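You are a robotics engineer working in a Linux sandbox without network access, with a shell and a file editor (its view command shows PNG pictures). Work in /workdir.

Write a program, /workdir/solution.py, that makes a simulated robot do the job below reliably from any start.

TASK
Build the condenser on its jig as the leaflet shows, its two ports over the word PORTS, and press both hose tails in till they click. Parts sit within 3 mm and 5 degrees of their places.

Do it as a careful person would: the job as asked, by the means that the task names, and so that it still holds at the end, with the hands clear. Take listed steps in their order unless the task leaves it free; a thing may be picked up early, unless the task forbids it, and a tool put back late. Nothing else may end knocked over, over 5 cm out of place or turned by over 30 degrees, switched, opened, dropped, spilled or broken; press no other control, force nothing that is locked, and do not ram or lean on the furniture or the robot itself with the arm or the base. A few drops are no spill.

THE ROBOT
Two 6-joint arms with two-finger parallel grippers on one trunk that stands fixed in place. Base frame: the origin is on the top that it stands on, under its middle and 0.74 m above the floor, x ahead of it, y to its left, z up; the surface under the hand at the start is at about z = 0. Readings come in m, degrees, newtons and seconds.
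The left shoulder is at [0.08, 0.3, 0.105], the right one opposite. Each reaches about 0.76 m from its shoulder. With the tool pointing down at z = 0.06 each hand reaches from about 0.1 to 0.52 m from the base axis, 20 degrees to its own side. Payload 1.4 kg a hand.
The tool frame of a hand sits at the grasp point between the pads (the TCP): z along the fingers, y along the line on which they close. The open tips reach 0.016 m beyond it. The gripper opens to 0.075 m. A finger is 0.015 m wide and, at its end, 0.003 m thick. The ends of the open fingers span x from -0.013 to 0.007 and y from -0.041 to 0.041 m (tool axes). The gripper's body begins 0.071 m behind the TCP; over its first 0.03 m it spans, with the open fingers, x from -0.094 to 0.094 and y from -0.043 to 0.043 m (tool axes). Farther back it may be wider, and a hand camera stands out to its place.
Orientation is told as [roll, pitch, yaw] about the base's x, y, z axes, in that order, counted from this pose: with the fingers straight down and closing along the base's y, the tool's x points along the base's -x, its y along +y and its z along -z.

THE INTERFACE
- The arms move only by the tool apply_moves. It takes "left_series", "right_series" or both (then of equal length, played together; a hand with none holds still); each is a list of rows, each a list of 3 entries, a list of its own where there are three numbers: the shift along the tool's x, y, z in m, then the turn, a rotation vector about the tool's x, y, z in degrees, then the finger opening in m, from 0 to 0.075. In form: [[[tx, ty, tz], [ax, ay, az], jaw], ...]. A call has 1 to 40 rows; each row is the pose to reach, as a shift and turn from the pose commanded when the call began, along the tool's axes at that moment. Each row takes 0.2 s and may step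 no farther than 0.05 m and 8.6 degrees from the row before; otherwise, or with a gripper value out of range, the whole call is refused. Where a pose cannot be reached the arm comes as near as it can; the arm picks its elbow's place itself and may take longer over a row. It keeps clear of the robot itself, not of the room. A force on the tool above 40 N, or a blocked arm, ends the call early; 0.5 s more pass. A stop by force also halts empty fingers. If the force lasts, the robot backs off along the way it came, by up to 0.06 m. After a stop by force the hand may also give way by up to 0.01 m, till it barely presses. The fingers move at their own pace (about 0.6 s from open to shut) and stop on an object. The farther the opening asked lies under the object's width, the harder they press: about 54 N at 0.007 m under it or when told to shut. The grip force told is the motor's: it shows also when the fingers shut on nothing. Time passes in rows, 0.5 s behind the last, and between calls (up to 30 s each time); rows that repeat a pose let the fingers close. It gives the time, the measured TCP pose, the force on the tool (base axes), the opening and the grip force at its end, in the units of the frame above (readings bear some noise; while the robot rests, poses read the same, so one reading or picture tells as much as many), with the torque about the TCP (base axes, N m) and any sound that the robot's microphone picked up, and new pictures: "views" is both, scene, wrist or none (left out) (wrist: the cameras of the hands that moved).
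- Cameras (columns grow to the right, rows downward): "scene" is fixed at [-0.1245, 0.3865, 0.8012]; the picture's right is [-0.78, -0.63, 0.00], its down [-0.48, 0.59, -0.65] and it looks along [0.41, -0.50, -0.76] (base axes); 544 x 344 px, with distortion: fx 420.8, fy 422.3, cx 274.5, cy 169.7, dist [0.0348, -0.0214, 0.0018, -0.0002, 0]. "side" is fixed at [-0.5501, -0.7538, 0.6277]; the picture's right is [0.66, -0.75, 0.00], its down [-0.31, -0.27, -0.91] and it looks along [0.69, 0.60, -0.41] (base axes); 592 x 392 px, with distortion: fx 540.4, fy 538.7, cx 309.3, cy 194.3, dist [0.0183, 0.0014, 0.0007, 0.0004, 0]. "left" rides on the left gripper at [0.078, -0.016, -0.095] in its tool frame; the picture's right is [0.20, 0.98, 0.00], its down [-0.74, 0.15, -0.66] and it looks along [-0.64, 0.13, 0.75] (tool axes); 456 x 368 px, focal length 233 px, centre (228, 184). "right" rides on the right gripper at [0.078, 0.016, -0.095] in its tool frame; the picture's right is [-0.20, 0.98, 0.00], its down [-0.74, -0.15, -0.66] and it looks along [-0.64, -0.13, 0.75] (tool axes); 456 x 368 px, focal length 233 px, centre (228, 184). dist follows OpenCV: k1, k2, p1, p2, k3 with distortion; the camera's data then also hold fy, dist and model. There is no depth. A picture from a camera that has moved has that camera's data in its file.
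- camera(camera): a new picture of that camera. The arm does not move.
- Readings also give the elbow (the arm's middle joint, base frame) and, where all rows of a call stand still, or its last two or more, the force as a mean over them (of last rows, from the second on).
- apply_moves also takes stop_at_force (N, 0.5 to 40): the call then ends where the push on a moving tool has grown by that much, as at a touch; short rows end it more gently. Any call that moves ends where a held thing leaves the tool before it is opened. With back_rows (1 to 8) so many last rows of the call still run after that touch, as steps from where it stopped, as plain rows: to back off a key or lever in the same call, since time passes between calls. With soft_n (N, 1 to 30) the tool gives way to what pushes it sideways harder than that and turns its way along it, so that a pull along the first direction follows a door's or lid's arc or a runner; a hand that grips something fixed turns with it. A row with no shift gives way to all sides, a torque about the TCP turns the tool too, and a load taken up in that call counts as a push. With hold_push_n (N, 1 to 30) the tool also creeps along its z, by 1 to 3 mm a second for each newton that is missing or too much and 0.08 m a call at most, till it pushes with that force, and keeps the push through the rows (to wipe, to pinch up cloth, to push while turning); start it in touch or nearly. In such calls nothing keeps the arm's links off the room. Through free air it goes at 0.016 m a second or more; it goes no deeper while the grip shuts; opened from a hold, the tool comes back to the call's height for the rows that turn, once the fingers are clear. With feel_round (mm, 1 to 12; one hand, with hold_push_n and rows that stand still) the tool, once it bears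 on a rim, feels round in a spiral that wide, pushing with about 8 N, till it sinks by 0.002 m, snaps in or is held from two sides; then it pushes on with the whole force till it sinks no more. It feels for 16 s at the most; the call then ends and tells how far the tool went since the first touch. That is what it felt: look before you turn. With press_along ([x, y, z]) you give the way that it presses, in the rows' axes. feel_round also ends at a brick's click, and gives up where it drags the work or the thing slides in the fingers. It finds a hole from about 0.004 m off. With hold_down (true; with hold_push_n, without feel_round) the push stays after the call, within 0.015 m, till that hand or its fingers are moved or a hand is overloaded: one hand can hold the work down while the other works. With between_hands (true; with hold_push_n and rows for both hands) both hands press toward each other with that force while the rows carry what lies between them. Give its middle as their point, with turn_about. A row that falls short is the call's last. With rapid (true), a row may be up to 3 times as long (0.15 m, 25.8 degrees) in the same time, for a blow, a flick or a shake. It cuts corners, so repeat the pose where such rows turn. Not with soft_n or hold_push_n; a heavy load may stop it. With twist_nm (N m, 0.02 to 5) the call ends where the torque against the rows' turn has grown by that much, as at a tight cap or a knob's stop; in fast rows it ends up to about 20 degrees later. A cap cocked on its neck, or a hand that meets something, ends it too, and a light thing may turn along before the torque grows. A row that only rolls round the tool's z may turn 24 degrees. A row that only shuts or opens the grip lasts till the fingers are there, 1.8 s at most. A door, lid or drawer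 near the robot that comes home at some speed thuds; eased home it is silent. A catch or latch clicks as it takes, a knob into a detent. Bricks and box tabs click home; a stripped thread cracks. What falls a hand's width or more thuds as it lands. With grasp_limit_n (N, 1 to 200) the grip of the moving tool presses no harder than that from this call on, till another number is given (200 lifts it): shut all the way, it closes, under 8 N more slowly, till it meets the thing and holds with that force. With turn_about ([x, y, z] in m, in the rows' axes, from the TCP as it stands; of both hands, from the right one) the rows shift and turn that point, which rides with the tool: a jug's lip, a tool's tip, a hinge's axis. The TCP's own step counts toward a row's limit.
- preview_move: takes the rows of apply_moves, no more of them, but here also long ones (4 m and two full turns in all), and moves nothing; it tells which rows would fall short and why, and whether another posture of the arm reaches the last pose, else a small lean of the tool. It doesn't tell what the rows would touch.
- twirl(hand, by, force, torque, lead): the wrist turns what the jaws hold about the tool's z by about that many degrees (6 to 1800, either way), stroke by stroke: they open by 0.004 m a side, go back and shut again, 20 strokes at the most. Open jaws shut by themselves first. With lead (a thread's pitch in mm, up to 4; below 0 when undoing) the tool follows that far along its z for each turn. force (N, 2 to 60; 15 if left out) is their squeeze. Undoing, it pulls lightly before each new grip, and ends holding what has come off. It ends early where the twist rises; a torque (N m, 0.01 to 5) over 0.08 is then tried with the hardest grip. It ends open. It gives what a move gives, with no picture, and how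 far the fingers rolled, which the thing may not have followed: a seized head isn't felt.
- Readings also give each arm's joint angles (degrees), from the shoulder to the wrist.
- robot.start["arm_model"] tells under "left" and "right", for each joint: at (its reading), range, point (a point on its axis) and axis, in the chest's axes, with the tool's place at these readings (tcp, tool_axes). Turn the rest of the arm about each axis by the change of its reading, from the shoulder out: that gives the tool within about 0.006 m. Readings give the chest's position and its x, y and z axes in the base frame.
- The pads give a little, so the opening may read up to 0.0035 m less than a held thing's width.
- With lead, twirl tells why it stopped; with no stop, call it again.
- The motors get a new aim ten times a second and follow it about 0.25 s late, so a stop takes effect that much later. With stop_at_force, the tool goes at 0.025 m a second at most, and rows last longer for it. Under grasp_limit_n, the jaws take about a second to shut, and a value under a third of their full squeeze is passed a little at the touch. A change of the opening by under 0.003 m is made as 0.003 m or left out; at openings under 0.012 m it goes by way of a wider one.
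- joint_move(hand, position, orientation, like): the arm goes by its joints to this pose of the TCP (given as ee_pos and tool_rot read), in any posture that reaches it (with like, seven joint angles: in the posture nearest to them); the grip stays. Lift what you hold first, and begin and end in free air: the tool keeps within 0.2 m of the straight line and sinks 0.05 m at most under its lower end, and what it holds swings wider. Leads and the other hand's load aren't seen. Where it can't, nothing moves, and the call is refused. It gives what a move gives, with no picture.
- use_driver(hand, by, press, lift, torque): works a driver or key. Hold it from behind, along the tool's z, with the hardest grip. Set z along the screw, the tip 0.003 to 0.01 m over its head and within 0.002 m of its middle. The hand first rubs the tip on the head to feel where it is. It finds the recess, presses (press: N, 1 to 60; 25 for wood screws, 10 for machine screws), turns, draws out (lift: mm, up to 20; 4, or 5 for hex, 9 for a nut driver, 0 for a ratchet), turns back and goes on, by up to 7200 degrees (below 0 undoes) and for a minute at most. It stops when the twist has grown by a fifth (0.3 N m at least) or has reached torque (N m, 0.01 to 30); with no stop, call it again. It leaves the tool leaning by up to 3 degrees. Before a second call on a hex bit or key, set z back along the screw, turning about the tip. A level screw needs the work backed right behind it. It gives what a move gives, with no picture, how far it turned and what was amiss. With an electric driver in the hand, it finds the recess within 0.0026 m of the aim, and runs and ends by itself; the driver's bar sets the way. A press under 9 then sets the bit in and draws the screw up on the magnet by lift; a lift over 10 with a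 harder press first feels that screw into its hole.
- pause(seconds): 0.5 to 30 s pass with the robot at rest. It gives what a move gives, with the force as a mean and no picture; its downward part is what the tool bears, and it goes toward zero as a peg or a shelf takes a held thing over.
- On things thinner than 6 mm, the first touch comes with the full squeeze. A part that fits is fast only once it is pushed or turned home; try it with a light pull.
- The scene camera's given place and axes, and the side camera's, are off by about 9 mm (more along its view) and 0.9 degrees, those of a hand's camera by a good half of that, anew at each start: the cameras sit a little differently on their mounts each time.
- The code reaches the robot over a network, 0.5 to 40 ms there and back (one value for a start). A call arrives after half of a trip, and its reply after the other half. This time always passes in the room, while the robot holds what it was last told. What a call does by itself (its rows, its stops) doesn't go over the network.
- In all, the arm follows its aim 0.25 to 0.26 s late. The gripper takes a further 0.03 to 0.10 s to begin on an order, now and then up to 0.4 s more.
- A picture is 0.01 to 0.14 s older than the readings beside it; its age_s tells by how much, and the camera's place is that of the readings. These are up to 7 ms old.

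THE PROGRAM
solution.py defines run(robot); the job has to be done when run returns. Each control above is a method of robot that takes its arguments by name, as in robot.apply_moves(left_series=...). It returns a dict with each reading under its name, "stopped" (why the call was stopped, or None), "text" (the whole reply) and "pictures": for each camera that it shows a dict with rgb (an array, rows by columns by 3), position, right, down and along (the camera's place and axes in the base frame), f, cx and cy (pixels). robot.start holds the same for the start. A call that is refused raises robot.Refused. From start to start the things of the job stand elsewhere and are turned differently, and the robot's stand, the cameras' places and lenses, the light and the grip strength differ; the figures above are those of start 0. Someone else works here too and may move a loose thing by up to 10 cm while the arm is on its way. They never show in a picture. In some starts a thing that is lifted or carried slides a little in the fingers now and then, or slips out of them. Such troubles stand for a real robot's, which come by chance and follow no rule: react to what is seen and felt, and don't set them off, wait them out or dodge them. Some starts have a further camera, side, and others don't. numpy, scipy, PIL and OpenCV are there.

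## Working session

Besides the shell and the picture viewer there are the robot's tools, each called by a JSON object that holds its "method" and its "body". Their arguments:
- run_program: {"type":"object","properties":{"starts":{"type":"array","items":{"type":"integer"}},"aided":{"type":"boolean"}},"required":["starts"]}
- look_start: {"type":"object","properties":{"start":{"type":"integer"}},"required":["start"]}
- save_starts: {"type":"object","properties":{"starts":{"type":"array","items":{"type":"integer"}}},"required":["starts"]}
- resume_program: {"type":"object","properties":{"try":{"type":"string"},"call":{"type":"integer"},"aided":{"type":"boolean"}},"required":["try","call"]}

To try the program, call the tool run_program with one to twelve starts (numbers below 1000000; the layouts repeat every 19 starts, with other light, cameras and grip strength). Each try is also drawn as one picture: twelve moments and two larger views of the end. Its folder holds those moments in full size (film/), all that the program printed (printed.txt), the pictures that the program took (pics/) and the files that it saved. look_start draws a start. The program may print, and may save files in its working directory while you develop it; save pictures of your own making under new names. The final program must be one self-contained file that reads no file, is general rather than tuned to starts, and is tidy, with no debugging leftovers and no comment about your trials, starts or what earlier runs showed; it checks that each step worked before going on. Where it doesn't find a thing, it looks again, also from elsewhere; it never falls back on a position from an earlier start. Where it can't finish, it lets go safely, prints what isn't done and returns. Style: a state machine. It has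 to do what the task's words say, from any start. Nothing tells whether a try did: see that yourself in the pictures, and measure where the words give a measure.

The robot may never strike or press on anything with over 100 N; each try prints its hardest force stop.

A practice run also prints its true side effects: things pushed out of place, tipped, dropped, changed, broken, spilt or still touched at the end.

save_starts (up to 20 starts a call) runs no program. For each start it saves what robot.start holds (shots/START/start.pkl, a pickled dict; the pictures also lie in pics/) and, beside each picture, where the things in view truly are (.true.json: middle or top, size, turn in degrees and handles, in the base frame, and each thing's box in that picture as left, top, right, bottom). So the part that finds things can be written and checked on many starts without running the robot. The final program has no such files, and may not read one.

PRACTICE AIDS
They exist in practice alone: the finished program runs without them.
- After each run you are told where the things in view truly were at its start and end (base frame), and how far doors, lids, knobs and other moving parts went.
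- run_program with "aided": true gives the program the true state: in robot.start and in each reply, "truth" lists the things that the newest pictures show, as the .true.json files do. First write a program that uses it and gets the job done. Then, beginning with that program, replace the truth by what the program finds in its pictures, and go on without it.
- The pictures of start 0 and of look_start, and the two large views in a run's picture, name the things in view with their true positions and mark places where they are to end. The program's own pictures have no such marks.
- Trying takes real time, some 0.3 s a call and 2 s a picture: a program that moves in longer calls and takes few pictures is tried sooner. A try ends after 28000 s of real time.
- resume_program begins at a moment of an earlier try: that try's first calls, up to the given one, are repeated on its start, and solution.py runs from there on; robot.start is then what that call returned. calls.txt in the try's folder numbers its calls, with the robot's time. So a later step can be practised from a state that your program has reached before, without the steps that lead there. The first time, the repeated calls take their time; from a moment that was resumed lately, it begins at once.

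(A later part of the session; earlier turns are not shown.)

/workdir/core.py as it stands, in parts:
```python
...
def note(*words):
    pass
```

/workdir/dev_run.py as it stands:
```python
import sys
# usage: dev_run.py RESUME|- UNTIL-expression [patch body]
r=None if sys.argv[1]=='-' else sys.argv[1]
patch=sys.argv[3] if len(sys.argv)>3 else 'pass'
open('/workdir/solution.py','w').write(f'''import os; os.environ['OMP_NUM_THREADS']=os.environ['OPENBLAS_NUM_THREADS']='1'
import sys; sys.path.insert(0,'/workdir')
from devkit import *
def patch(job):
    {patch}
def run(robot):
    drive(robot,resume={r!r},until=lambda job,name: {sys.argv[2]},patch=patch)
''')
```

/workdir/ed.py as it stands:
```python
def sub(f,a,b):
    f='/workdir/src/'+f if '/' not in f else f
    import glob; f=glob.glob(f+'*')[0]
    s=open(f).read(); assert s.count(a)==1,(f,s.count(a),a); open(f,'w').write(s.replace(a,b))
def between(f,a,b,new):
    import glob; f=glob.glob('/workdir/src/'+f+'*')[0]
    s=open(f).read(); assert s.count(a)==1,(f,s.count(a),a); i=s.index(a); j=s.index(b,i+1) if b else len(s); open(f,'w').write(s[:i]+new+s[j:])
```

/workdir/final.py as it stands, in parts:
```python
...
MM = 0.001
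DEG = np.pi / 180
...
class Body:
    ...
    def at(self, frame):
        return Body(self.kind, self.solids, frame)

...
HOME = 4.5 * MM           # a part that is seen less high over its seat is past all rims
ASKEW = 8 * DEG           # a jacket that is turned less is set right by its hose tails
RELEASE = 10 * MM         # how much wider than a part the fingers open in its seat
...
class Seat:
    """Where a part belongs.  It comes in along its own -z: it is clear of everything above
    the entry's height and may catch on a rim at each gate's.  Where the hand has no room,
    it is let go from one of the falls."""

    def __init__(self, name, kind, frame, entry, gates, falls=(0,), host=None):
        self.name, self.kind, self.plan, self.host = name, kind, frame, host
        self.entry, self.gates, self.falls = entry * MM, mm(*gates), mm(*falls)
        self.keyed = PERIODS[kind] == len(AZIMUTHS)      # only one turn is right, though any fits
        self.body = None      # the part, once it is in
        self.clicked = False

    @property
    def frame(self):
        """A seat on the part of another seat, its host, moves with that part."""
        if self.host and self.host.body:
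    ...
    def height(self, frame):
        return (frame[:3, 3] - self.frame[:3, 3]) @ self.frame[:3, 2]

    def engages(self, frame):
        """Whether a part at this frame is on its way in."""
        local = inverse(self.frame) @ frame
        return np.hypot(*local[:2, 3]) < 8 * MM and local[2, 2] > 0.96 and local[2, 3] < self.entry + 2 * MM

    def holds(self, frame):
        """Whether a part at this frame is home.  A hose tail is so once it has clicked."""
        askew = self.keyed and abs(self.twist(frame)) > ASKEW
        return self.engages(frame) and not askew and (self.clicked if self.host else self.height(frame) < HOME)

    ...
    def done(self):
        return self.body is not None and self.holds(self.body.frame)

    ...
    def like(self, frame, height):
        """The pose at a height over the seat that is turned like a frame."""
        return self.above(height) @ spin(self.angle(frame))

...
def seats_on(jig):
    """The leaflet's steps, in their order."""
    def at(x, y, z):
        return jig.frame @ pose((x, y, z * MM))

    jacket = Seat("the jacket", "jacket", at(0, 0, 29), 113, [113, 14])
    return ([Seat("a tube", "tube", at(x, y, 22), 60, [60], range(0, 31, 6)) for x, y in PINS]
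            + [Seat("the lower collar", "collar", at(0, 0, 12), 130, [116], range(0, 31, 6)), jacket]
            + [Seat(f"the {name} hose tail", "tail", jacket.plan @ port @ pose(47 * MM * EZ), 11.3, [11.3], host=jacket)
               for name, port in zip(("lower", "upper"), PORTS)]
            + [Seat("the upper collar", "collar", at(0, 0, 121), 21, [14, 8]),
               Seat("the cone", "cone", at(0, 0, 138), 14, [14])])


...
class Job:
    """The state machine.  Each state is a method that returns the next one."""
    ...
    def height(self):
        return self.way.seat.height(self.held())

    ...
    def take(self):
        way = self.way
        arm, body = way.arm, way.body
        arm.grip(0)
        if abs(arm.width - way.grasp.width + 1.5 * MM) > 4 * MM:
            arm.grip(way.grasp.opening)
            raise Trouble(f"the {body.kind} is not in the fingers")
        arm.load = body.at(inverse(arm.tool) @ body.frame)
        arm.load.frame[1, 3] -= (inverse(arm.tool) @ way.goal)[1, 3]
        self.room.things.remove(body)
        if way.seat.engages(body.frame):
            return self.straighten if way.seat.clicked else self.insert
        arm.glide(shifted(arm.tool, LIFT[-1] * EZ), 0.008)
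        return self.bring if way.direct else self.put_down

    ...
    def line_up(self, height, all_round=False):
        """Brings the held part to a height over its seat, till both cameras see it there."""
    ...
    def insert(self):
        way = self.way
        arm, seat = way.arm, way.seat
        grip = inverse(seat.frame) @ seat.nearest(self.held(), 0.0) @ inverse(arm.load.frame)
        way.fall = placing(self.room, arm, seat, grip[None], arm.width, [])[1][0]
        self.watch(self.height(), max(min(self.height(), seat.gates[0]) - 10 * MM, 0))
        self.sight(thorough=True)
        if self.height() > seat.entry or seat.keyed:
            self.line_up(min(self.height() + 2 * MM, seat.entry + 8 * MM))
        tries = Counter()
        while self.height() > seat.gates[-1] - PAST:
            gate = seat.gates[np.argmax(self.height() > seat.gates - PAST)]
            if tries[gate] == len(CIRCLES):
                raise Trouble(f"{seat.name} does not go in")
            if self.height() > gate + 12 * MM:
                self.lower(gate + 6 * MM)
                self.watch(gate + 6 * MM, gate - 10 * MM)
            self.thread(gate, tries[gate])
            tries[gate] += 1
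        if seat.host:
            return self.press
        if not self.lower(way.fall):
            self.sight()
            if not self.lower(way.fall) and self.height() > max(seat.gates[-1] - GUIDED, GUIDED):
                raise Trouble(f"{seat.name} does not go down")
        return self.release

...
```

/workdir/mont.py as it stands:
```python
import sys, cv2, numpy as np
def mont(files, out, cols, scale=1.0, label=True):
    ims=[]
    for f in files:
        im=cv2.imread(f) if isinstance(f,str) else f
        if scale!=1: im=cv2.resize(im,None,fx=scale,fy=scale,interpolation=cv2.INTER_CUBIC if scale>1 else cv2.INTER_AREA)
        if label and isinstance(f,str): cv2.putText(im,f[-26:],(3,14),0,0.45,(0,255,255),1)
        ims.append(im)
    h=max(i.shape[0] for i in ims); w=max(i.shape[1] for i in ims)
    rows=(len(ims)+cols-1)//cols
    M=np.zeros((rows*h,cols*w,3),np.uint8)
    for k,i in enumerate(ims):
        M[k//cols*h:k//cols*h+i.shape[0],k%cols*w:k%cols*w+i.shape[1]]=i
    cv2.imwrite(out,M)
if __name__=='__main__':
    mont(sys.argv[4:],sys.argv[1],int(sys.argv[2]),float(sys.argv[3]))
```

```bash
cd /workdir && python3 - <<'E'
from ed import *
sub('p8','''    it is let go from one of the falls."""

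    def __init__(self, name, kind, frame, entry, gates, falls=(0,), host=None):
        self.name, self.kind, self.plan, self.host = name, kind, frame, host
''','''    it is let go from one of the falls.  It is in once it is seen lower than home."""

    def __init__(self, name, kind, frame, entry, gates, falls=(0,), host=None, home=HOME):
        self.name, self.kind, self.plan, self.host, self.home = name, kind, frame, host, home
''')
sub('p8','''self.height(frame) < HOME)''','''self.height(frame) < self.home)''')
sub('p8','''Seat("the cone", "cone", at(0, 0, 138), 14, [14])])''','''Seat("the cone", "cone", at(0, 0, 138), 14, [14], home=SNUG)])''')
sub('p8','''ASKEW = 8 * DEG ''','''SNUG = 2 * MM             # a cone that is seen higher may be wedged, and is set in once more
ASKEW = 8 * DEG ''')
sub('p9','''        if way.seat.engages(body.frame):
            return self.straighten''','''        if way.seat.engages(body.frame):
            way.seat.home = HOME
            return self.straighten''')
sub('p9','''        if self.height() > seat.entry or seat.keyed:
            self.line_up(min(self.height() + 2 * MM, seat.entry + 8 * MM))
''','''        self.line_up(min(self.height() + 2 * MM, seat.entry + 8 * MM))
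''')
E
python3 build.py; grep -n "HOME\|SNUG" final.py | cut -c1-140; cat >> devkit.py <<'E'

def force_reseat(job):
    """dev: the first check of some seats is told that the part sits high"""
    ov=core.Job.verify; done=set()
    def verify(self):
        nxt=ov(self); seat=self.way.seat; k=self.seats.index(seat)
        if k in (9,) and k not in done:
            done.add(k); self.way.body.frame=seat.like(self.way.body.frame,3*MM); core.note('!! told high',k)
        return nxt
    core.Job.verify=verify
E
python3 dev_run.py 038_start103/st/0711_verify.pkl "False"; sed -n '709,713p' runs/038_start103/calls.txt
```

```text
unused in move {'step'}
1657:HOME = 4.5 * MM           # a part that is seen less high over its seat is past all rims
1658:SNUG = 2 * MM             # a cone that is seen higher may be wedged, and is set in once more
1711:    def __init__(self, name, kind, frame, entry, gates, falls=(0,), host=None, home=HOME):
1779:               Seat("the cone", "cone", at(0, 0, 138), 14, [14], home=SNUG)])
2146:            way.seat.home = HOME
2344:        if not self.lower(1 * MM) and self.height() > HOME:
709 1457.9 s apply_moves
710 1459.7 s apply_moves
711 1461.7 s apply_moves
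712 1462.7 s apply_moves
713 1463.5 s apply_moves
```

{"method": "resume_program", "body": {"try": "038_start103", "call": 711}}

```text
start 103: the program ran to its end; ended at 1551 s after 52 calls; force stops 0; side effects: none; picture: runs/039_start103/film.png
truly, at the start (base frame, m): vapour tube middle [0.321, 0.214, 0.076], turned -54.0 degrees; vapour tube middle [0.349, 0.175, 0.076], turned -54.0 degrees; vapour tube middle [0.378, 0.136, 0.076], turned -54.0 degrees; vapour tube middle [0.406, 0.098, 0.076], turned -54.0 degrees; drilled collar middle [0.206, -0.091, 0.016], turned -35.0 degrees; drilled collar middle [0.458, 0.003, 0.016], turned 167.0 degrees; water jacket middle [0.366, -0.284, 0.053], turned -44.0 degrees; copper cone middle [0.468, -0.143, 0.033], turned -61.0 degrees; brass hose tail middle [0.243, -0.228, 0.01], turned 21.0 degrees; brass hose tail middle [0.21, -0.351, 0.01], turned 26.0 degrees; peg board middle [0.364, 0.156, 0.021], turned -54.0 degrees; leaflet middle [0.647, -0.149, 0.133], turned -88.0 degrees
truly, at the end (base frame, m): vapour tube middle [0.33, -0.11, 0.082], turned -56.0 degrees; vapour tube middle [0.33, -0.09, 0.082], turned -12.0 degrees; vapour tube middle [0.351, -0.09, 0.082], turned -33.0 degrees; vapour tube middle [0.351, -0.11, 0.082], turned -142.0 degrees; drilled collar middle [0.34, -0.1, 0.028], turned 0.0 degrees; drilled collar middle [0.341, -0.1, 0.137], turned -180.0 degrees; water jacket middle [0.331, -0.1, 0.082], turned -90.0 degrees; copper cone middle [0.341, -0.1, 0.171], turned -169.0 degrees; brass hose tail middle [0.282, -0.1, 0.107], turned -90.0 degrees; brass hose tail middle [0.282, -0.1, 0.057], turned -90.0 degrees; peg board middle [0.362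, 0.155, 0.021], turned -54.0 degrees; leaflet middle [0.647, -0.149, 0.133], turned -88.0 degrees
calls 763 seated 10 wall 153
```

```bash
cd /workdir && grep -E "^>|seated|the cone|\*\*" runs/039_start103/log.txt | cut -c1-100 | tr '\n' ';'; echo; python3 build.py && cp final.py solution.py && rm -rf src_040 && cp -r src src_040 && cp final.py final_040.py && python3 -c "import solution" && grep -c "note(\|devkit\|open(" solution.py; awk 'length>120' solution.py | wc -l; wc -l solution.py
```

```text
> verify 711 0;  seated 0.43 [-1.13 -0.71 3.2 1.12 -1.92 0];> choose 713 3;the cone right (64 30) 0.4 True;> reach 713 4;> take 725 16;> insert 726 19;> release 751 123;> verify 753 126;  seated 0.39 [-1.61 0.81 0.79 0.84 1.22 0];> choose 755 129;> choose 755 129;> inspect 755 129;> finish 762 150;
unused in move {'step'}
0
0
2483 solution.py
```

{"method": "run_program", "body": {"starts": [1000,1001,1002,1003,1004,1005,1006,1007,1008,1009,1010,1011]}}

```text
start 1000: the program ran to its end; ended at 1192 s after 608 calls; force stops 0; side effects: none; picture: runs/040_start1000/film.png
truly, at the start (base frame, m): vapour tube middle [0.384, 0.172, 0.076], turned -65.0 degrees; vapour tube middle [0.404, 0.129, 0.076], turned -65.0 degrees; vapour tube middle [0.424, 0.085, 0.076], turned -65.0 degrees; vapour tube middle [0.444, 0.042, 0.076], turned -65.0 degrees; drilled collar middle [0.167, 0.048, 0.016], turned 22.0 degrees; drilled collar middle [0.24, 0.298, 0.016], turned 0.0 degrees; water jacket middle [0.42, -0.235, 0.053], turned -72.0 degrees; copper cone middle [0.298, -0.347, 0.033], turned -98.0 degrees; brass hose tail middle [0.087, -0.076, 0.01], turned 21.0 degrees; brass hose tail middle [0.28, -0.164, 0.01], turned -6.0 degrees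; peg board middle [0.414, 0.107, 0.021], turned -65.0 degrees; leaflet middle [0.599, -0.05, 0.133], turned -90.0 degrees
truly, at the end (base frame, m): vapour tube middle [0.28, -0.06, 0.082], turned -57.0 degrees; vapour tube middle [0.28, -0.04, 0.082], turned -11.0 degrees; vapour tube middle [0.301, -0.04, 0.082], turned -56.0 degrees; vapour tube middle [0.301, -0.06, 0.082], turned -146.0 degrees; drilled collar middle [0.291, -0.049, 0.137], turned -180.0 degrees; drilled collar middle [0.29, -0.05, 0.028], turned -91.0 degrees; water jacket middle [0.281, -0.05, 0.082], turned -91.0 degrees; copper cone middle [0.291, -0.049, 0.171], turned -17.0 degrees; brass hose tail middle [0.232, -0.049, 0.107], turned -91.0 degrees; brass hose tail middle [0.232, -0.049, 0.057], turned -91.0 degrees; peg board middle [0.414, 0.106, 0.021], turned -65.0 degrees; leaflet middle [0.599, -0.05, 0.133], turned -90.0 degrees
The condenser is built.

start 1001: the program ran to its end; ended at 1392 s after 698 calls; force stops 0; side effects: none; picture: runs/040_start1001/film.png
truly, at the start (base frame, m): vapour tube middle [0.379, 0.248, 0.076], turned -122.0 degrees; vapour tube middle [0.354, 0.207, 0.076], turned -122.0 degrees; vapour tube middle [0.328, 0.167, 0.076], turned -122.0 degrees; vapour tube middle [0.302, 0.126, 0.076], turned -122.0 degrees; drilled collar middle [0.465, 0.348, 0.016], turned -62.0 degrees; drilled collar middle [0.155, 0.235, 0.016], turned -166.0 degrees; water jacket middle [0.363, -0.202, 0.053], turned -68.0 degrees; copper cone middle [0.484, -0.271, 0.033], turned 45.0 degrees; brass hose tail middle [0.136, -0.21, 0.01], turned 22.0 degrees; brass hose tail middle [0.329, -0.322, 0.01], turned 27.0 degrees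; peg board middle [0.341, 0.187, 0.021], turned -122.0 degrees; leaflet middle [0.542, 0.056, 0.133], turned -93.0 degrees
truly, at the end (base frame, m): vapour tube middle [0.301, -0.04, 0.082], turned 169.0 degrees; vapour tube middle [0.28, -0.04, 0.082], turned -170.0 degrees; vapour tube middle [0.3, -0.06, 0.082], turned 180.0 degrees; vapour tube middle [0.28, -0.06, 0.082], turned -124.0 degrees; drilled collar middle [0.291, -0.05, 0.137], turned -90.0 degrees; drilled collar middle [0.291, -0.05, 0.028], turned 0.0 degrees; water jacket middle [0.281, -0.05, 0.082], turned -90.0 degrees; copper cone middle [0.291, -0.05, 0.171], turned 94.0 degrees; brass hose tail middle [0.232, -0.05, 0.107], turned -90.0 degrees; brass hose tail middle [0.232, -0.05, 0.057], turned 89.0 degrees; peg board middle [0.339, 0.186, 0.021], turned -122.0 degrees; leaflet middle [0.542, 0.056, 0.133], turned -93.0 degrees
The condenser is built.

start 1002: the program ran to its end; ended at 1319 s after 675 calls; force stops 0; side effects: none; picture: runs/040_start1002/film.png
truly, at the start (base frame, m): vapour tube middle [0.397, 0.157, 0.076], turned -56.0 degrees; vapour tube middle [0.424, 0.117, 0.076], turned -56.0 degrees; vapour tube middle [0.451, 0.078, 0.076], turned -56.0 degrees; vapour tube middle [0.477, 0.038, 0.076], turned -56.0 degrees; drilled collar middle [0.121, -0.042, 0.016], turned 95.0 degrees; drilled collar middle [0.274, 0.075, 0.016], turned 14.0 degrees; water jacket middle [0.432, -0.218, 0.053], turned -43.0 degrees; copper cone middle [0.178, -0.144, 0.033], turned 6.0 degrees; brass hose tail middle [0.289, -0.223, 0.01], turned -10.0 degrees; brass hose tail middle [0.156, -0.322, 0.01], turned -41.0 degrees; peg board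 middle [0.437, 0.098, 0.021], turned -56.0 degrees; leaflet middle [0.645, -0.097, 0.133], turned -87.0 degrees
truly, at the end (base frame, m): vapour tube middle [0.33, -0.11, 0.082], turned -56.0 degrees; vapour tube middle [0.33, -0.09, 0.082], turned -10.0 degrees; vapour tube middle [0.35, -0.09, 0.082], turned -17.0 degrees; vapour tube middle [0.351, -0.11, 0.082], turned -101.0 degrees; drilled collar middle [0.34, -0.1, 0.028], turned 0.0 degrees; drilled collar middle [0.34, -0.1, 0.137], turned 0.0 degrees; water jacket middle [0.33, -0.101, 0.082], turned -90.0 degrees; copper cone middle [0.34, -0.1, 0.171], turned 28.0 degrees; brass hose tail middle [0.282, -0.101, 0.057], turned 90.0 degrees; brass hose tail middle [0.282, -0.101, 0.107], turned 90.0 degrees; peg board middle [0.436, 0.097, 0.021], turned -57.0 degrees; leaflet middle [0.645, -0.097, 0.133], turned -87.0 degrees
The condenser is built.

start 1003: the program ran to its end; ended at 1198 s after 604 calls; force stops 0; side effects: none; picture: runs/040_start1003/film.png
truly, at the start (base frame, m): vapour tube middle [0.358, 0.14, 0.076], turned -79.0 degrees; vapour tube middle [0.367, 0.093, 0.076], turned -79.0 degrees; vapour tube middle [0.376, 0.046, 0.076], turned -79.0 degrees; vapour tube middle [0.385, -0.001, 0.076], turned -79.0 degrees; drilled collar middle [0.195, -0.121, 0.016], turned -60.0 degrees; drilled collar middle [0.54, 0.053, 0.016], turned 105.0 degrees; water jacket middle [0.369, -0.299, 0.053], turned -67.0 degrees; copper cone middle [0.231, -0.246, 0.033], turned -71.0 degrees; brass hose tail middle [0.284, -0.309, 0.01], turned -7.0 degrees; brass hose tail middle [0.146, -0.371, 0.01], turned -22.0 degrees; leaflet middle [0.608, -0.284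, 0.133], turned -106.0 degrees; peg board middle [0.371, 0.069, 0.021], turned -79.0 degrees
truly, at the end (base frame, m): vapour tube middle [0.33, -0.14, 0.082], turned -56.0 degrees; vapour tube middle [0.351, -0.14, 0.082], turned -79.0 degrees; vapour tube middle [0.351, -0.16, 0.082], turned -146.0 degrees; vapour tube middle [0.33, -0.16, 0.082], turned -122.0 degrees; drilled collar middle [0.341, -0.15, 0.137], turned 90.0 degrees; drilled collar middle [0.341, -0.15, 0.028], turned -90.0 degrees; water jacket middle [0.331, -0.15, 0.082], turned -90.0 degrees; copper cone middle [0.341, -0.15, 0.171], turned -21.0 degrees; brass hose tail middle [0.282, -0.15, 0.057], turned 90.0 degrees; brass hose tail middle [0.282, -0.15, 0.107], turned 90.0 degrees; leaflet middle [0.608, -0.284, 0.133], turned -106.0 degrees; peg board middle [0.371, 0.068, 0.021], turned -79.0 degrees
The condenser is built.

start 1004: the program ran to its end; ended at 1231 s after 600 calls; force stops 0; side effects: none; picture: runs/040_start1004/film.png
truly, at the start (base frame, m): vapour tube middle [0.47, 0.217, 0.076], turned -79.0 degrees; vapour tube middle [0.479, 0.17, 0.076], turned -79.0 degrees; vapour tube middle [0.489, 0.123, 0.076], turned -79.0 degrees; vapour tube middle [0.498, 0.076, 0.076], turned -79.0 degrees; drilled collar middle [0.201, 0.01, 0.016], turned -95.0 degrees; drilled collar middle [0.376, 0.225, 0.016], turned 51.0 degrees; water jacket middle [0.405, -0.195, 0.053], turned -61.0 degrees; copper cone middle [0.348, -0.328, 0.033], turned 139.0 degrees; brass hose tail middle [0.198, -0.113, 0.01], turned 15.0 degrees; brass hose tail middle [0.299, -0.137, 0.01], turned 2.0 degrees; peg board middle [0.484, 0.147, 0.021],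 turned -79.0 degrees; leaflet middle [0.657, -0.011, 0.133], turned -91.0 degrees
truly, at the end (base frame, m): vapour tube middle [0.33, -0.01, 0.082], turned -70.0 degrees; vapour tube middle [0.351, -0.01, 0.082], turned -32.0 degrees; vapour tube middle [0.33, 0.01, 0.082], turned -94.0 degrees; vapour tube middle [0.351, 0.01, 0.082], turned -79.0 degrees; drilled collar middle [0.341, 0.0, 0.137], turned 90.0 degrees; drilled collar middle [0.341, 0.0, 0.028], turned 0.0 degrees; water jacket middle [0.331, 0.0, 0.082], turned -90.0 degrees; copper cone middle [0.341, 0.0, 0.171], turned -171.0 degrees; brass hose tail middle [0.282, 0.0, 0.107], turned 90.0 degrees; brass hose tail middle [0.282, 0.0, 0.057], turned 90.0 degrees; peg board middle [0.483, 0.146, 0.021], turned -79.0 degrees; leaflet middle [0.657, -0.011, 0.133], turned -91.0 degrees
The condenser is built.

start 1005: the program ran to its end; ended at 1156 s after 574 calls; force stops 0; side effects: none; picture: runs/040_start1005/film.png
truly, at the start (base frame, m): vapour tube middle [0.419, 0.275, 0.076], turned -109.0 degrees; vapour tube middle [0.403, 0.23, 0.076], turned -109.0 degrees; vapour tube middle [0.387, 0.184, 0.076], turned -109.0 degrees; vapour tube middle [0.372, 0.139, 0.076], turned -109.0 degrees; drilled collar middle [0.214, 0.141, 0.016], turned -177.0 degrees; drilled collar middle [0.209, 0.223, 0.016], turned -180.0 degrees; water jacket middle [0.401, -0.177, 0.053], turned -75.0 degrees; copper cone middle [0.092, -0.03, 0.033], turned 169.0 degrees; brass hose tail middle [0.143, -0.218, 0.01], turned 16.0 degrees; brass hose tail middle [0.248, -0.249, 0.01], turned 22.0 degrees; peg board middle [0.395, 0.207, 0.021], turned -109.0 degrees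; leaflet middle [0.586, -0.083, 0.133], turned -92.0 degrees
truly, at the end (base frame, m): vapour tube middle [0.28, -0.06, 0.082], turned 146.0 degrees; vapour tube middle [0.28, -0.04, 0.082], turned -169.0 degrees; vapour tube middle [0.301, -0.04, 0.082], turned -101.0 degrees; vapour tube middle [0.301, -0.06, 0.082], turned -169.0 degrees; drilled collar middle [0.291, -0.05, 0.137], turned -180.0 degrees; drilled collar middle [0.291, -0.05, 0.028], turned -90.0 degrees; water jacket middle [0.281, -0.05, 0.082], turned -90.0 degrees; copper cone middle [0.291, -0.05, 0.171], turned 140.0 degrees; brass hose tail middle [0.232, -0.049, 0.107], turned -90.0 degrees; brass hose tail middle [0.232, -0.049, 0.057], turned 90.0 degrees; peg board middle [0.395, 0.207, 0.021], turned -109.0 degrees; leaflet middle [0.586, -0.083, 0.133], turned -92.0 degrees
The condenser is built.

start 1006: the program ran to its end; ended at 1494 s after 700 calls; force stops 0; side effects: none; picture: runs/040_start1006/film.png
truly, at the start (base frame, m): vapour tube middle [0.354, 0.264, 0.076], turned -84.0 degrees; vapour tube middle [0.359, 0.217, 0.076], turned -84.0 degrees; vapour tube middle [0.365, 0.169, 0.076], turned -84.0 degrees; vapour tube middle [0.37, 0.121, 0.076], turned -84.0 degrees; drilled collar middle [0.489, 0.204, 0.016], turned -60.0 degrees; drilled collar middle [0.182, 0.374, 0.016], turned -37.0 degrees; water jacket middle [0.351, -0.17, 0.053], turned -45.0 degrees; copper cone middle [0.175, -0.061, 0.033], turned -51.0 degrees; brass hose tail middle [0.251, -0.141, 0.01], turned -10.0 degrees; brass hose tail middle [0.266, -0.287, 0.01], turned 14.0 degrees; peg board middle [0.362, 0.193, 0.021], turned -84.0 degrees;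 leaflet middle [0.559, -0.081, 0.133], turned -91.0 degrees
truly, at the end (base frame, m): vapour tube middle [0.33, 0.01, 0.082], turned 101.0 degrees; vapour tube middle [0.351, 0.01, 0.082], turned -56.0 degrees; vapour tube middle [0.351, -0.01, 0.082], turned -34.0 degrees; vapour tube middle [0.33, -0.01, 0.082], turned -70.0 degrees; drilled collar middle [0.341, 0.0, 0.028], turned -90.0 degrees; drilled collar middle [0.341, 0.0, 0.137], turned -180.0 degrees; water jacket middle [0.331, 0.0, 0.082], turned -90.0 degrees; copper cone middle [0.341, 0.0, 0.171], turned -100.0 degrees; brass hose tail middle [0.282, 0.0, 0.057], turned 90.0 degrees; brass hose tail middle [0.282, 0.0, 0.107], turned 90.0 degrees; peg board middle [0.362, 0.192, 0.021], turned -84.0 degrees; leaflet middle [0.559, -0.081, 0.133], turned -91.0 degrees
The condenser is built.

start 1007: the program ran to its end; ended at 1403 s after 667 calls; force stops 0; side effects: none; picture: runs/040_start1007/film.png
truly, at the start (base frame, m): vapour tube middle [0.326, 0.166, 0.076], turned -77.0 degrees; vapour tube middle [0.337, 0.119, 0.076], turned -77.0 degrees; vapour tube middle [0.348, 0.072, 0.076], turned -77.0 degrees; vapour tube middle [0.359, 0.026, 0.076], turned -77.0 degrees; drilled collar middle [0.373, -0.068, 0.016], turned 119.0 degrees; drilled collar middle [0.098, 0.101, 0.016], turned -172.0 degrees; water jacket middle [0.286, -0.241, 0.053], turned -86.0 degrees; copper cone middle [0.106, -0.096, 0.033], turned 105.0 degrees; brass hose tail middle [0.154, -0.169, 0.01], turned 27.0 degrees; brass hose tail middle [0.165, -0.301, 0.01], turned -33.0 degrees; peg board middle [0.342, 0.096, 0.021], turned -77.0 degrees; leaflet middle [0.551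, -0.027, 0.133], turned -90.0 degrees
truly, at the end (base frame, m): vapour tube middle [0.23, -0.04, 0.082], turned -11.0 degrees; vapour tube middle [0.25, -0.04, 0.082], turned -89.0 degrees; vapour tube middle [0.251, -0.06, 0.082], turned -147.0 degrees; vapour tube middle [0.23, -0.06, 0.082], turned -80.0 degrees; drilled collar middle [0.24, -0.05, 0.028], turned 0.0 degrees; drilled collar middle [0.241, -0.05, 0.137], turned -89.0 degrees; water jacket middle [0.231, -0.05, 0.082], turned -90.0 degrees; copper cone middle [0.241, -0.05, 0.171], turned 113.0 degrees; brass hose tail middle [0.182, -0.05, 0.057], turned -90.0 degrees; brass hose tail middle [0.182, -0.05, 0.107], turned 90.0 degrees; peg board middle [0.342, 0.096, 0.021], turned -76.0 degrees; leaflet middle [0.551, -0.027, 0.133], turned -90.0 degrees
The condenser is built.

start 1008: the program ran to its end; ended at 1324 s after 644 calls; force stops 0; side effects: none; picture: runs/040_start1008/film.png
truly, at the start (base frame, m): vapour tube middle [0.294, 0.161, 0.076], turned -98.0 degrees; vapour tube middle [0.288, 0.114, 0.076], turned -98.0 degrees; vapour tube middle [0.281, 0.066, 0.076], turned -98.0 degrees; vapour tube middle [0.274, 0.019, 0.076], turned -98.0 degrees; drilled collar middle [0.476, 0.252, 0.016], turned -44.0 degrees; drilled collar middle [0.472, 0.142, 0.016], turned -154.0 degrees; water jacket middle [0.446, -0.202, 0.053], turned -90.0 degrees; copper cone middle [0.342, -0.245, 0.033], turned -156.0 degrees; brass hose tail middle [0.245, -0.168, 0.01], turned 29.0 degrees; brass hose tail middle [0.17, -0.34, 0.01], turned -21.0 degrees; peg board middle [0.284, 0.09, 0.021], turned -98.0 degrees; leaflet middle [0.642, -0.052, 0.133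], turned -86.0 degrees
truly, at the end (base frame, m): vapour tube middle [0.33, -0.09, 0.082], turned -57.0 degrees; vapour tube middle [0.351, -0.09, 0.082], turned -79.0 degrees; vapour tube middle [0.35, -0.11, 0.082], turned -179.0 degrees; drilled collar middle [0.341, -0.1, 0.028], turned -90.0 degrees; drilled collar middle [0.341, -0.1, 0.137], turned 180.0 degrees; water jacket middle [0.331, -0.1, 0.082], turned -90.0 degrees; copper cone middle [0.341, -0.099, 0.171], turned -124.0 degrees; brass hose tail middle [0.282, -0.1, 0.057], turned 90.0 degrees; brass hose tail middle [0.282, -0.1, 0.107], turned -90.0 degrees; peg board middle [0.285, 0.088, 0.021], turned -98.0 degrees; leaflet middle [0.642, -0.052, 0.133], turned -86.0 degrees
The condenser is built.

start 1009: the program ran to its end; ended at 1847 s after 840 calls; force stops 0; side effects: none; picture: runs/040_start1009/film.png
truly, at the start (base frame, m): vapour tube middle [0.37, 0.259, 0.076], turned -75.0 degrees; vapour tube middle [0.382, 0.213, 0.076], turned -75.0 degrees; vapour tube middle [0.395, 0.166, 0.076], turned -75.0 degrees; vapour tube middle [0.407, 0.12, 0.076], turned -75.0 degrees; drilled collar middle [0.211, 0.226, 0.016], turned -50.0 degrees; drilled collar middle [0.249, 0.025, 0.016], turned -39.0 degrees; water jacket middle [0.361, -0.25, 0.053], turned -82.0 degrees; copper cone middle [0.182, -0.237, 0.033], turned -19.0 degrees; brass hose tail middle [0.267, -0.215, 0.01], turned 17.0 degrees; brass hose tail middle [0.344, -0.326, 0.01], turned 9.0 degrees; peg board middle [0.388, 0.19, 0.021], turned -75.0 degrees; leaflet middle [0.608, -0.094, 0.133], turned -104.0 degrees
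truly, at the end (base frame, m): vapour tube middle [0.33, -0.11, 0.082], turned -78.0 degrees; vapour tube middle [0.33, -0.09, 0.082], turned -34.0 degrees; vapour tube middle [0.351, -0.09, 0.082], turned -79.0 degrees; vapour tube middle [0.35, -0.11, 0.082], turned -151.0 degrees; drilled collar middle [0.341, -0.1, 0.137], turned -92.0 degrees; drilled collar middle [0.341, -0.1, 0.028], turned 180.0 degrees; water jacket middle [0.331, -0.1, 0.082], turned -89.0 degrees; copper cone middle [0.341, -0.1, 0.171], turned -29.0 degrees; brass hose tail middle [0.282, -0.101, 0.107], turned 91.0 degrees; brass hose tail middle [0.282, -0.101, 0.057], turned -85.0 degrees; peg board middle [0.387, 0.188, 0.021], turned -75.0 degrees; leaflet middle [0.608, -0.094, 0.133], turned -104.0 degrees
The condenser is built.

start 1010: the program ran to its end; ended at 1589 s after 748 calls; force stops 0; side effects: none; picture: runs/040_start1010/film.png
truly, at the start (base frame, m): vapour tube middle [0.426, 0.138, 0.076], turned -73.0 degrees; vapour tube middle [0.441, 0.092, 0.076], turned -73.0 degrees; vapour tube middle [0.455, 0.046, 0.076], turned -73.0 degrees; vapour tube middle [0.469, 0.001, 0.076], turned -73.0 degrees; drilled collar middle [0.181, -0.091, 0.016], turned -143.0 degrees; drilled collar middle [0.327, 0.176, 0.016], turned 79.0 degrees; water jacket middle [0.412, -0.306, 0.053], turned -28.0 degrees; copper cone middle [0.579, -0.504, 0.033], turned 34.0 degrees; brass hose tail middle [0.227, -0.202, 0.01], turned 31.0 degrees; brass hose tail middle [0.317, -0.411, 0.01], turned 12.0 degrees; peg board middle [0.448, 0.069, 0.021], turned -73.0 degrees; leaflet middle [0.649, -0.173, 0.133], turned -85.0 degrees
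truly, at the end (base frame, m): vapour tube middle [0.33, -0.14, 0.082], turned -35.0 degrees; vapour tube middle [0.351, -0.14, 0.082], turned -34.0 degrees; vapour tube middle [0.351, -0.16, 0.082], turned -146.0 degrees; vapour tube middle [0.33, -0.16, 0.082], turned -124.0 degrees; drilled collar middle [0.341, -0.15, 0.137], turned 180.0 degrees; drilled collar middle [0.341, -0.15, 0.028], turned -180.0 degrees; water jacket middle [0.331, -0.15, 0.082], turned 90.0 degrees; copper cone middle [0.341, -0.15, 0.171], turned 84.0 degrees; brass hose tail middle [0.282, -0.151, 0.107], turned -90.0 degrees; brass hose tail middle [0.282, -0.151, 0.057], turned 89.0 degrees; leaflet middle [0.649, -0.173, 0.133], turned -85.0 degrees; peg board middle [0.447, 0.068, 0.021], turned -72.0 degrees
The condenser is built.

start 1011: the program ran to its end; ended at 1194 s after 611 calls; force stops 0; side effects: none; picture: runs/040_start1011/film.png
truly, at the start (base frame, m): vapour tube middle [0.399, 0.256, 0.076], turned -78.0 degrees; vapour tube middle [0.409, 0.209, 0.076], turned -78.0 degrees; vapour tube middle [0.418, 0.162, 0.076], turned -78.0 degrees; vapour tube middle [0.428, 0.115, 0.076], turned -78.0 degrees; drilled collar middle [0.142, -0.192, 0.016], turned 42.0 degrees; drilled collar middle [0.456, -0.001, 0.016], turned 42.0 degrees; water jacket middle [0.411, -0.234, 0.053], turned -66.0 degrees; copper cone middle [0.32, -0.449, 0.033], turned 140.0 degrees; brass hose tail middle [0.262, -0.242, 0.01], turned -8.0 degrees; brass hose tail middle [0.179, -0.347, 0.01], turned -1.0 degrees; peg board middle [0.414, 0.186, 0.021], turned -78.0 degrees; leaflet middle [0.647, -0.196, 0.133], turned -88.0 degrees
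truly, at the end (base frame, m): vapour tube middle [0.33, -0.11, 0.082], turned -79.0 degrees; vapour tube middle [0.33, -0.09, 0.082], turned -37.0 degrees; vapour tube middle [0.35, -0.09, 0.082], turned -74.0 degrees; vapour tube middle [0.35, -0.11, 0.082], turned -163.0 degrees; drilled collar middle [0.341, -0.1, 0.137], turned 90.0 degrees; drilled collar middle [0.341, -0.1, 0.028], turned -90.0 degrees; water jacket middle [0.331, -0.1, 0.082], turned -91.0 degrees; copper cone middle [0.341, -0.1, 0.171], turned -139.0 degrees; brass hose tail middle [0.282, -0.099, 0.057], turned 89.0 degrees; brass hose tail middle [0.282, -0.099, 0.107], turned -91.0 degrees; peg board middle [0.413, 0.184, 0.021], turned -78.0 degrees; leaflet middle [0.647, -0.196, 0.133], turned -88.0 degrees
The condenser is built.
```

```bash
cd /workdir && cmp solution.py final_040.py && python3 - <<'E'
import glob,os,json,cv2,numpy as np
rows=[]
for d in sorted(glob.glob('runs/040_start*')):
    fs=sorted(glob.glob(d+'/pics/*.png'),key=lambda f:int(os.path.basename(f).split('_')[0]))
    fs=[f for f in fs if f.endswith(('left.png','right.png')) and not os.path.basename(f).startswith('000')]
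    s=''.join('r' if f.endswith('right.png') else 'l' for f in fs)
    import re
    hits=[m.end(1)-min(len(m.group(1)),12) for m in re.finditer(r'(r{9,})l{9,}',s)]
    print(d[5:],len(fs),'surveys at',[os.path.basename(fs[h]) for h in hits])
    for h in hits[1:]:
        ims=[]
        for f in fs[h-4:h+1]:
            im=cv2.resize(cv2.imread(f),(262,212)); cv2.putText(im,d[-4:]+' '+os.path.basename(f),(3,14),0,0.45,(0,255,255),1); ims.append(im)
        rows.append(np.hstack(ims))
print(len(rows)); cv2.imwrite('v/a.png',np.vstack(rows))
E
```

```text
040_start1000 207 surveys at ['009_right.png']
040_start1001 218 surveys at ['007_right.png', '209_right.png']
040_start1002 225 surveys at ['008_right.png']
040_start1003 197 surveys at ['008_right.png']
040_start1004 206 surveys at ['007_right.png', '450_right.png']
040_start1005 187 surveys at ['009_right.png']
040_start1006 237 surveys at ['008_right.png', '258_right.png', '647_right.png']
040_start1007 225 surveys at ['009_right.png', '293_right.png']
040_start1008 218 surveys at ['009_right.png', '350_right.png']
040_start1009 284 surveys at ['008_right.png', '569_right.png', '639_right.png', '732_right.png', '807_right.png']
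040_start1010 244 surveys at ['009_right.png', '341_right.png', '636_right.png']
040_start1011 202 surveys at ['008_right.png']
12
```

View /workdir/v/a.png

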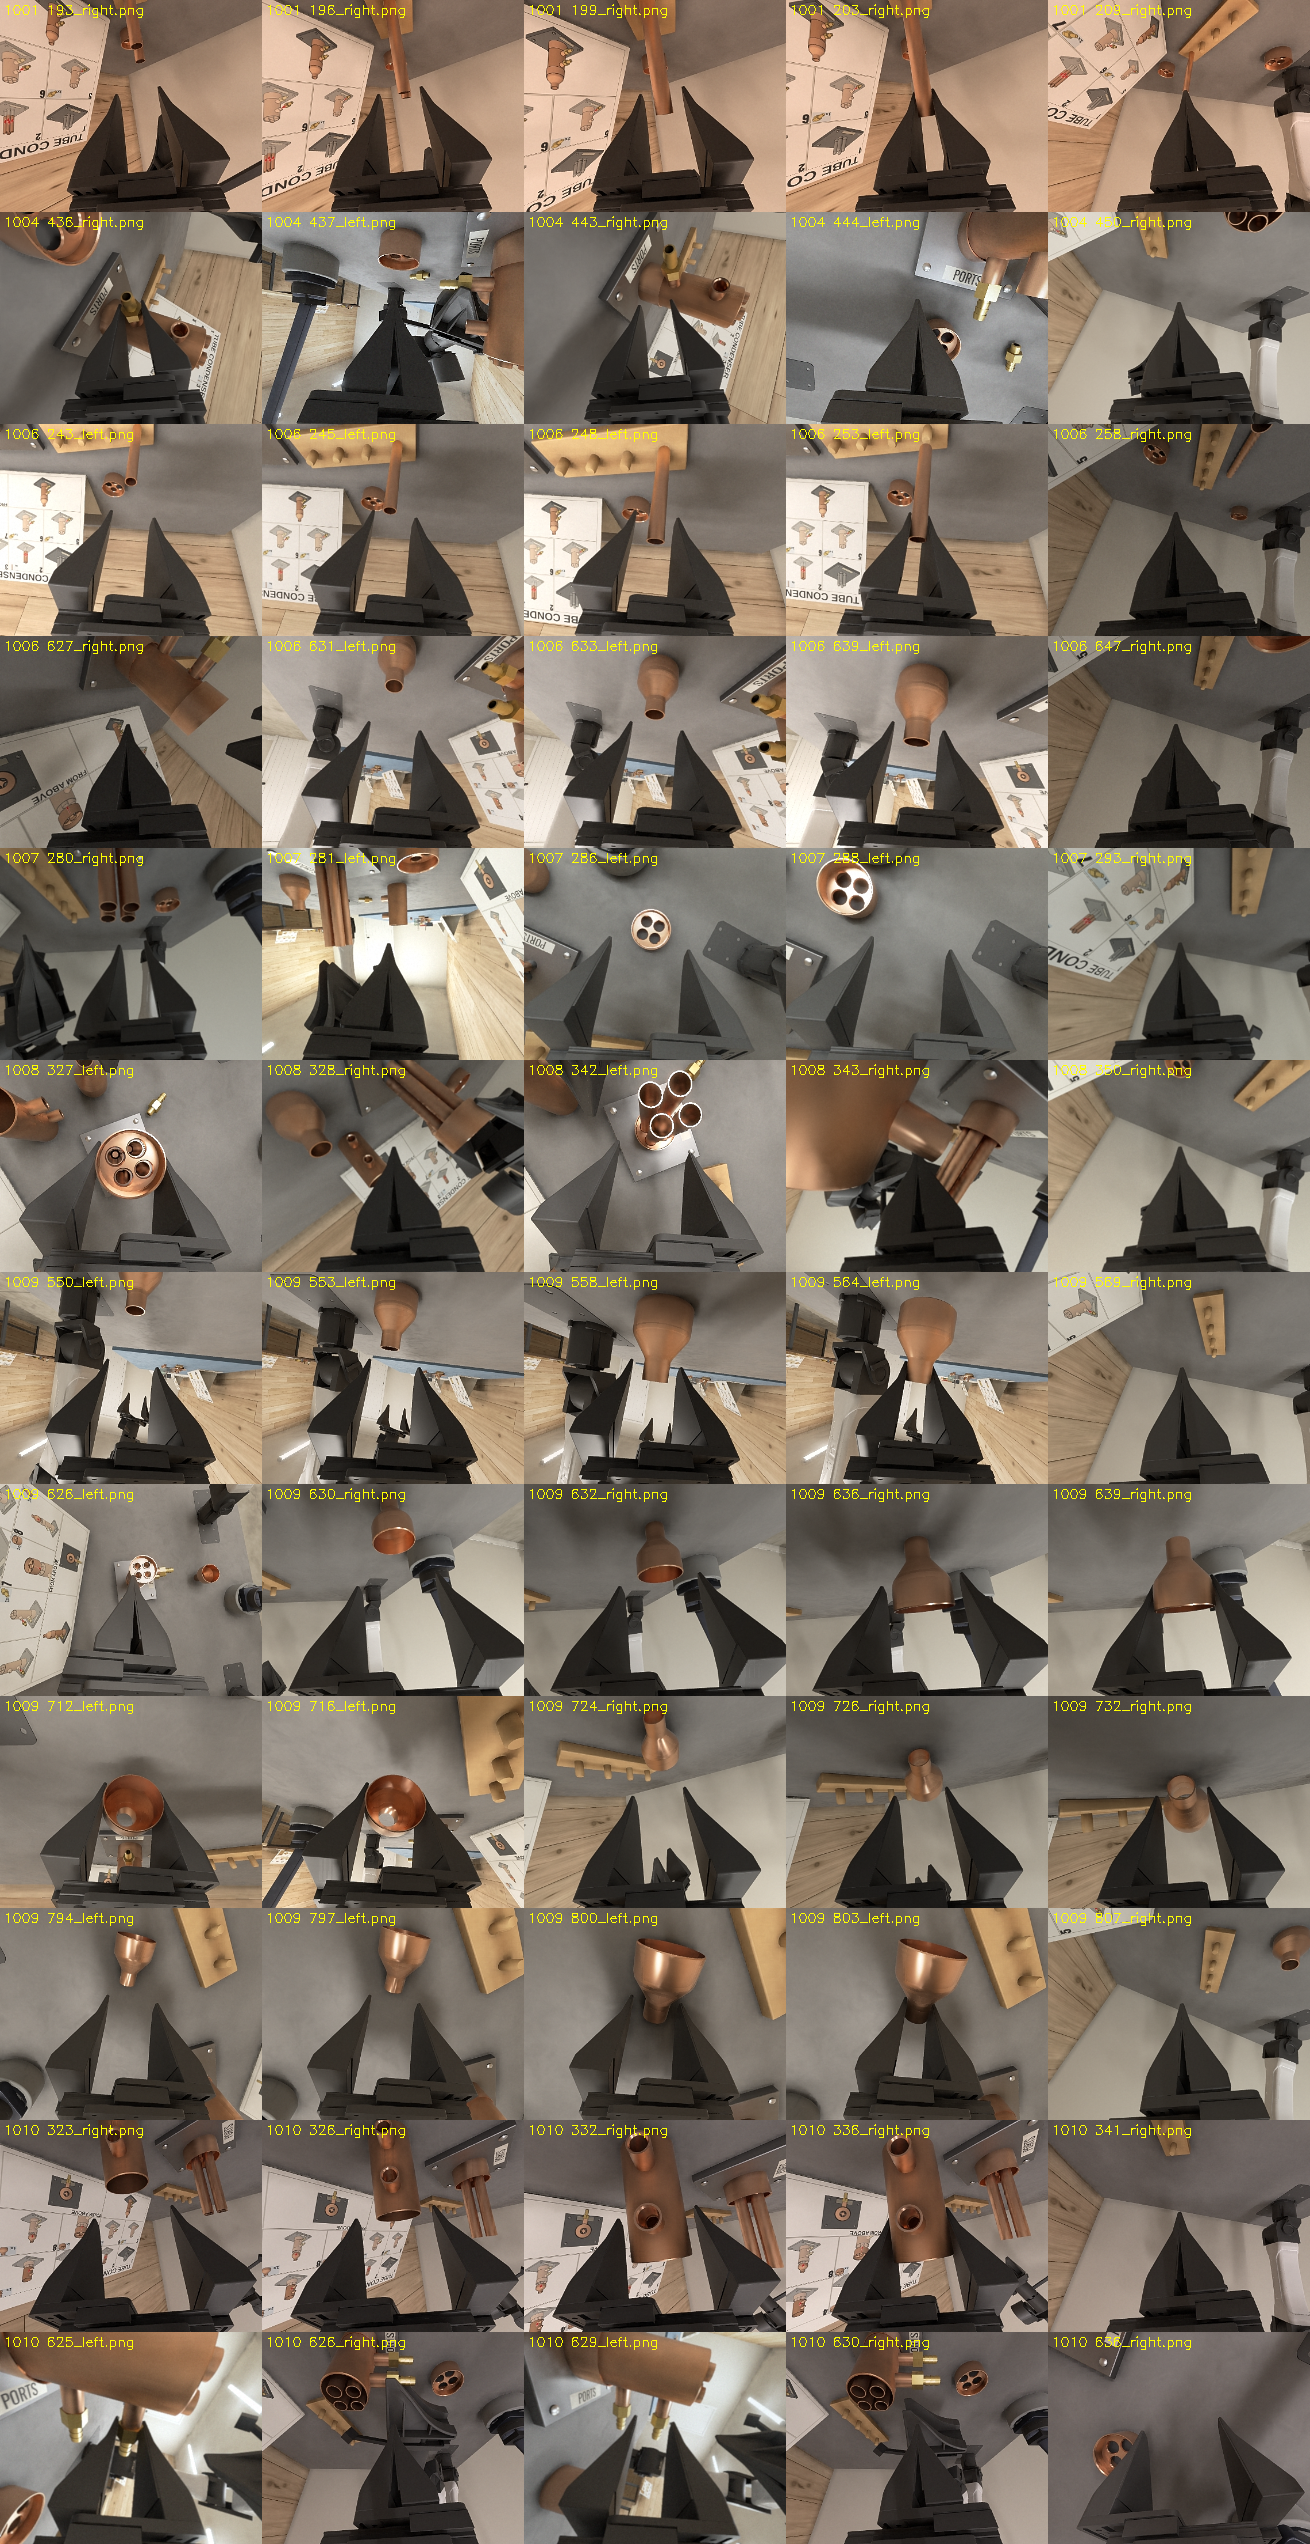

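```bash
cd /workdir && cmp solution.py final_040.py && echo SAME && python3 -m py_compile solution.py && echo COMPILES && wc -l solution.py && grep -nE "open\(|imwrite|imread|pickle|np\.load|np\.save|truth|json" solution.py | head -20; sed -n 1,30p solution.py
```

```text
SAME
COMPILES
2483 solution.py
"""Builds the tube condenser on its jig with two arms and their hand cameras.

The readings of the arms are off by degrees, so the program first calibrates
both arms against the room with their own cameras.  Every part is then found by
its colour, measured by fitting its outline, gripped, and aligned with its seat
while both hand cameras watch.  A state machine runs the steps of the leaflet,
checks each one and goes back where one fails.
"""
import contextlib
import heapq
import itertools
from collections import Counter
from functools import cached_property

import cv2
import numpy as np
from scipy import ndimage, sparse
from scipy.linalg import block_diag
from scipy.sparse.csgraph import connected_components
from scipy.spatial import ConvexHull, cKDTree
from scipy.spatial.transform import Rotation

MM = 0.001
DEG = np.pi / 180
EX, EY, EZ = np.eye(3)


class Trouble(Exception):
    """A step did not work; the state machine decides how to go on."""
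```

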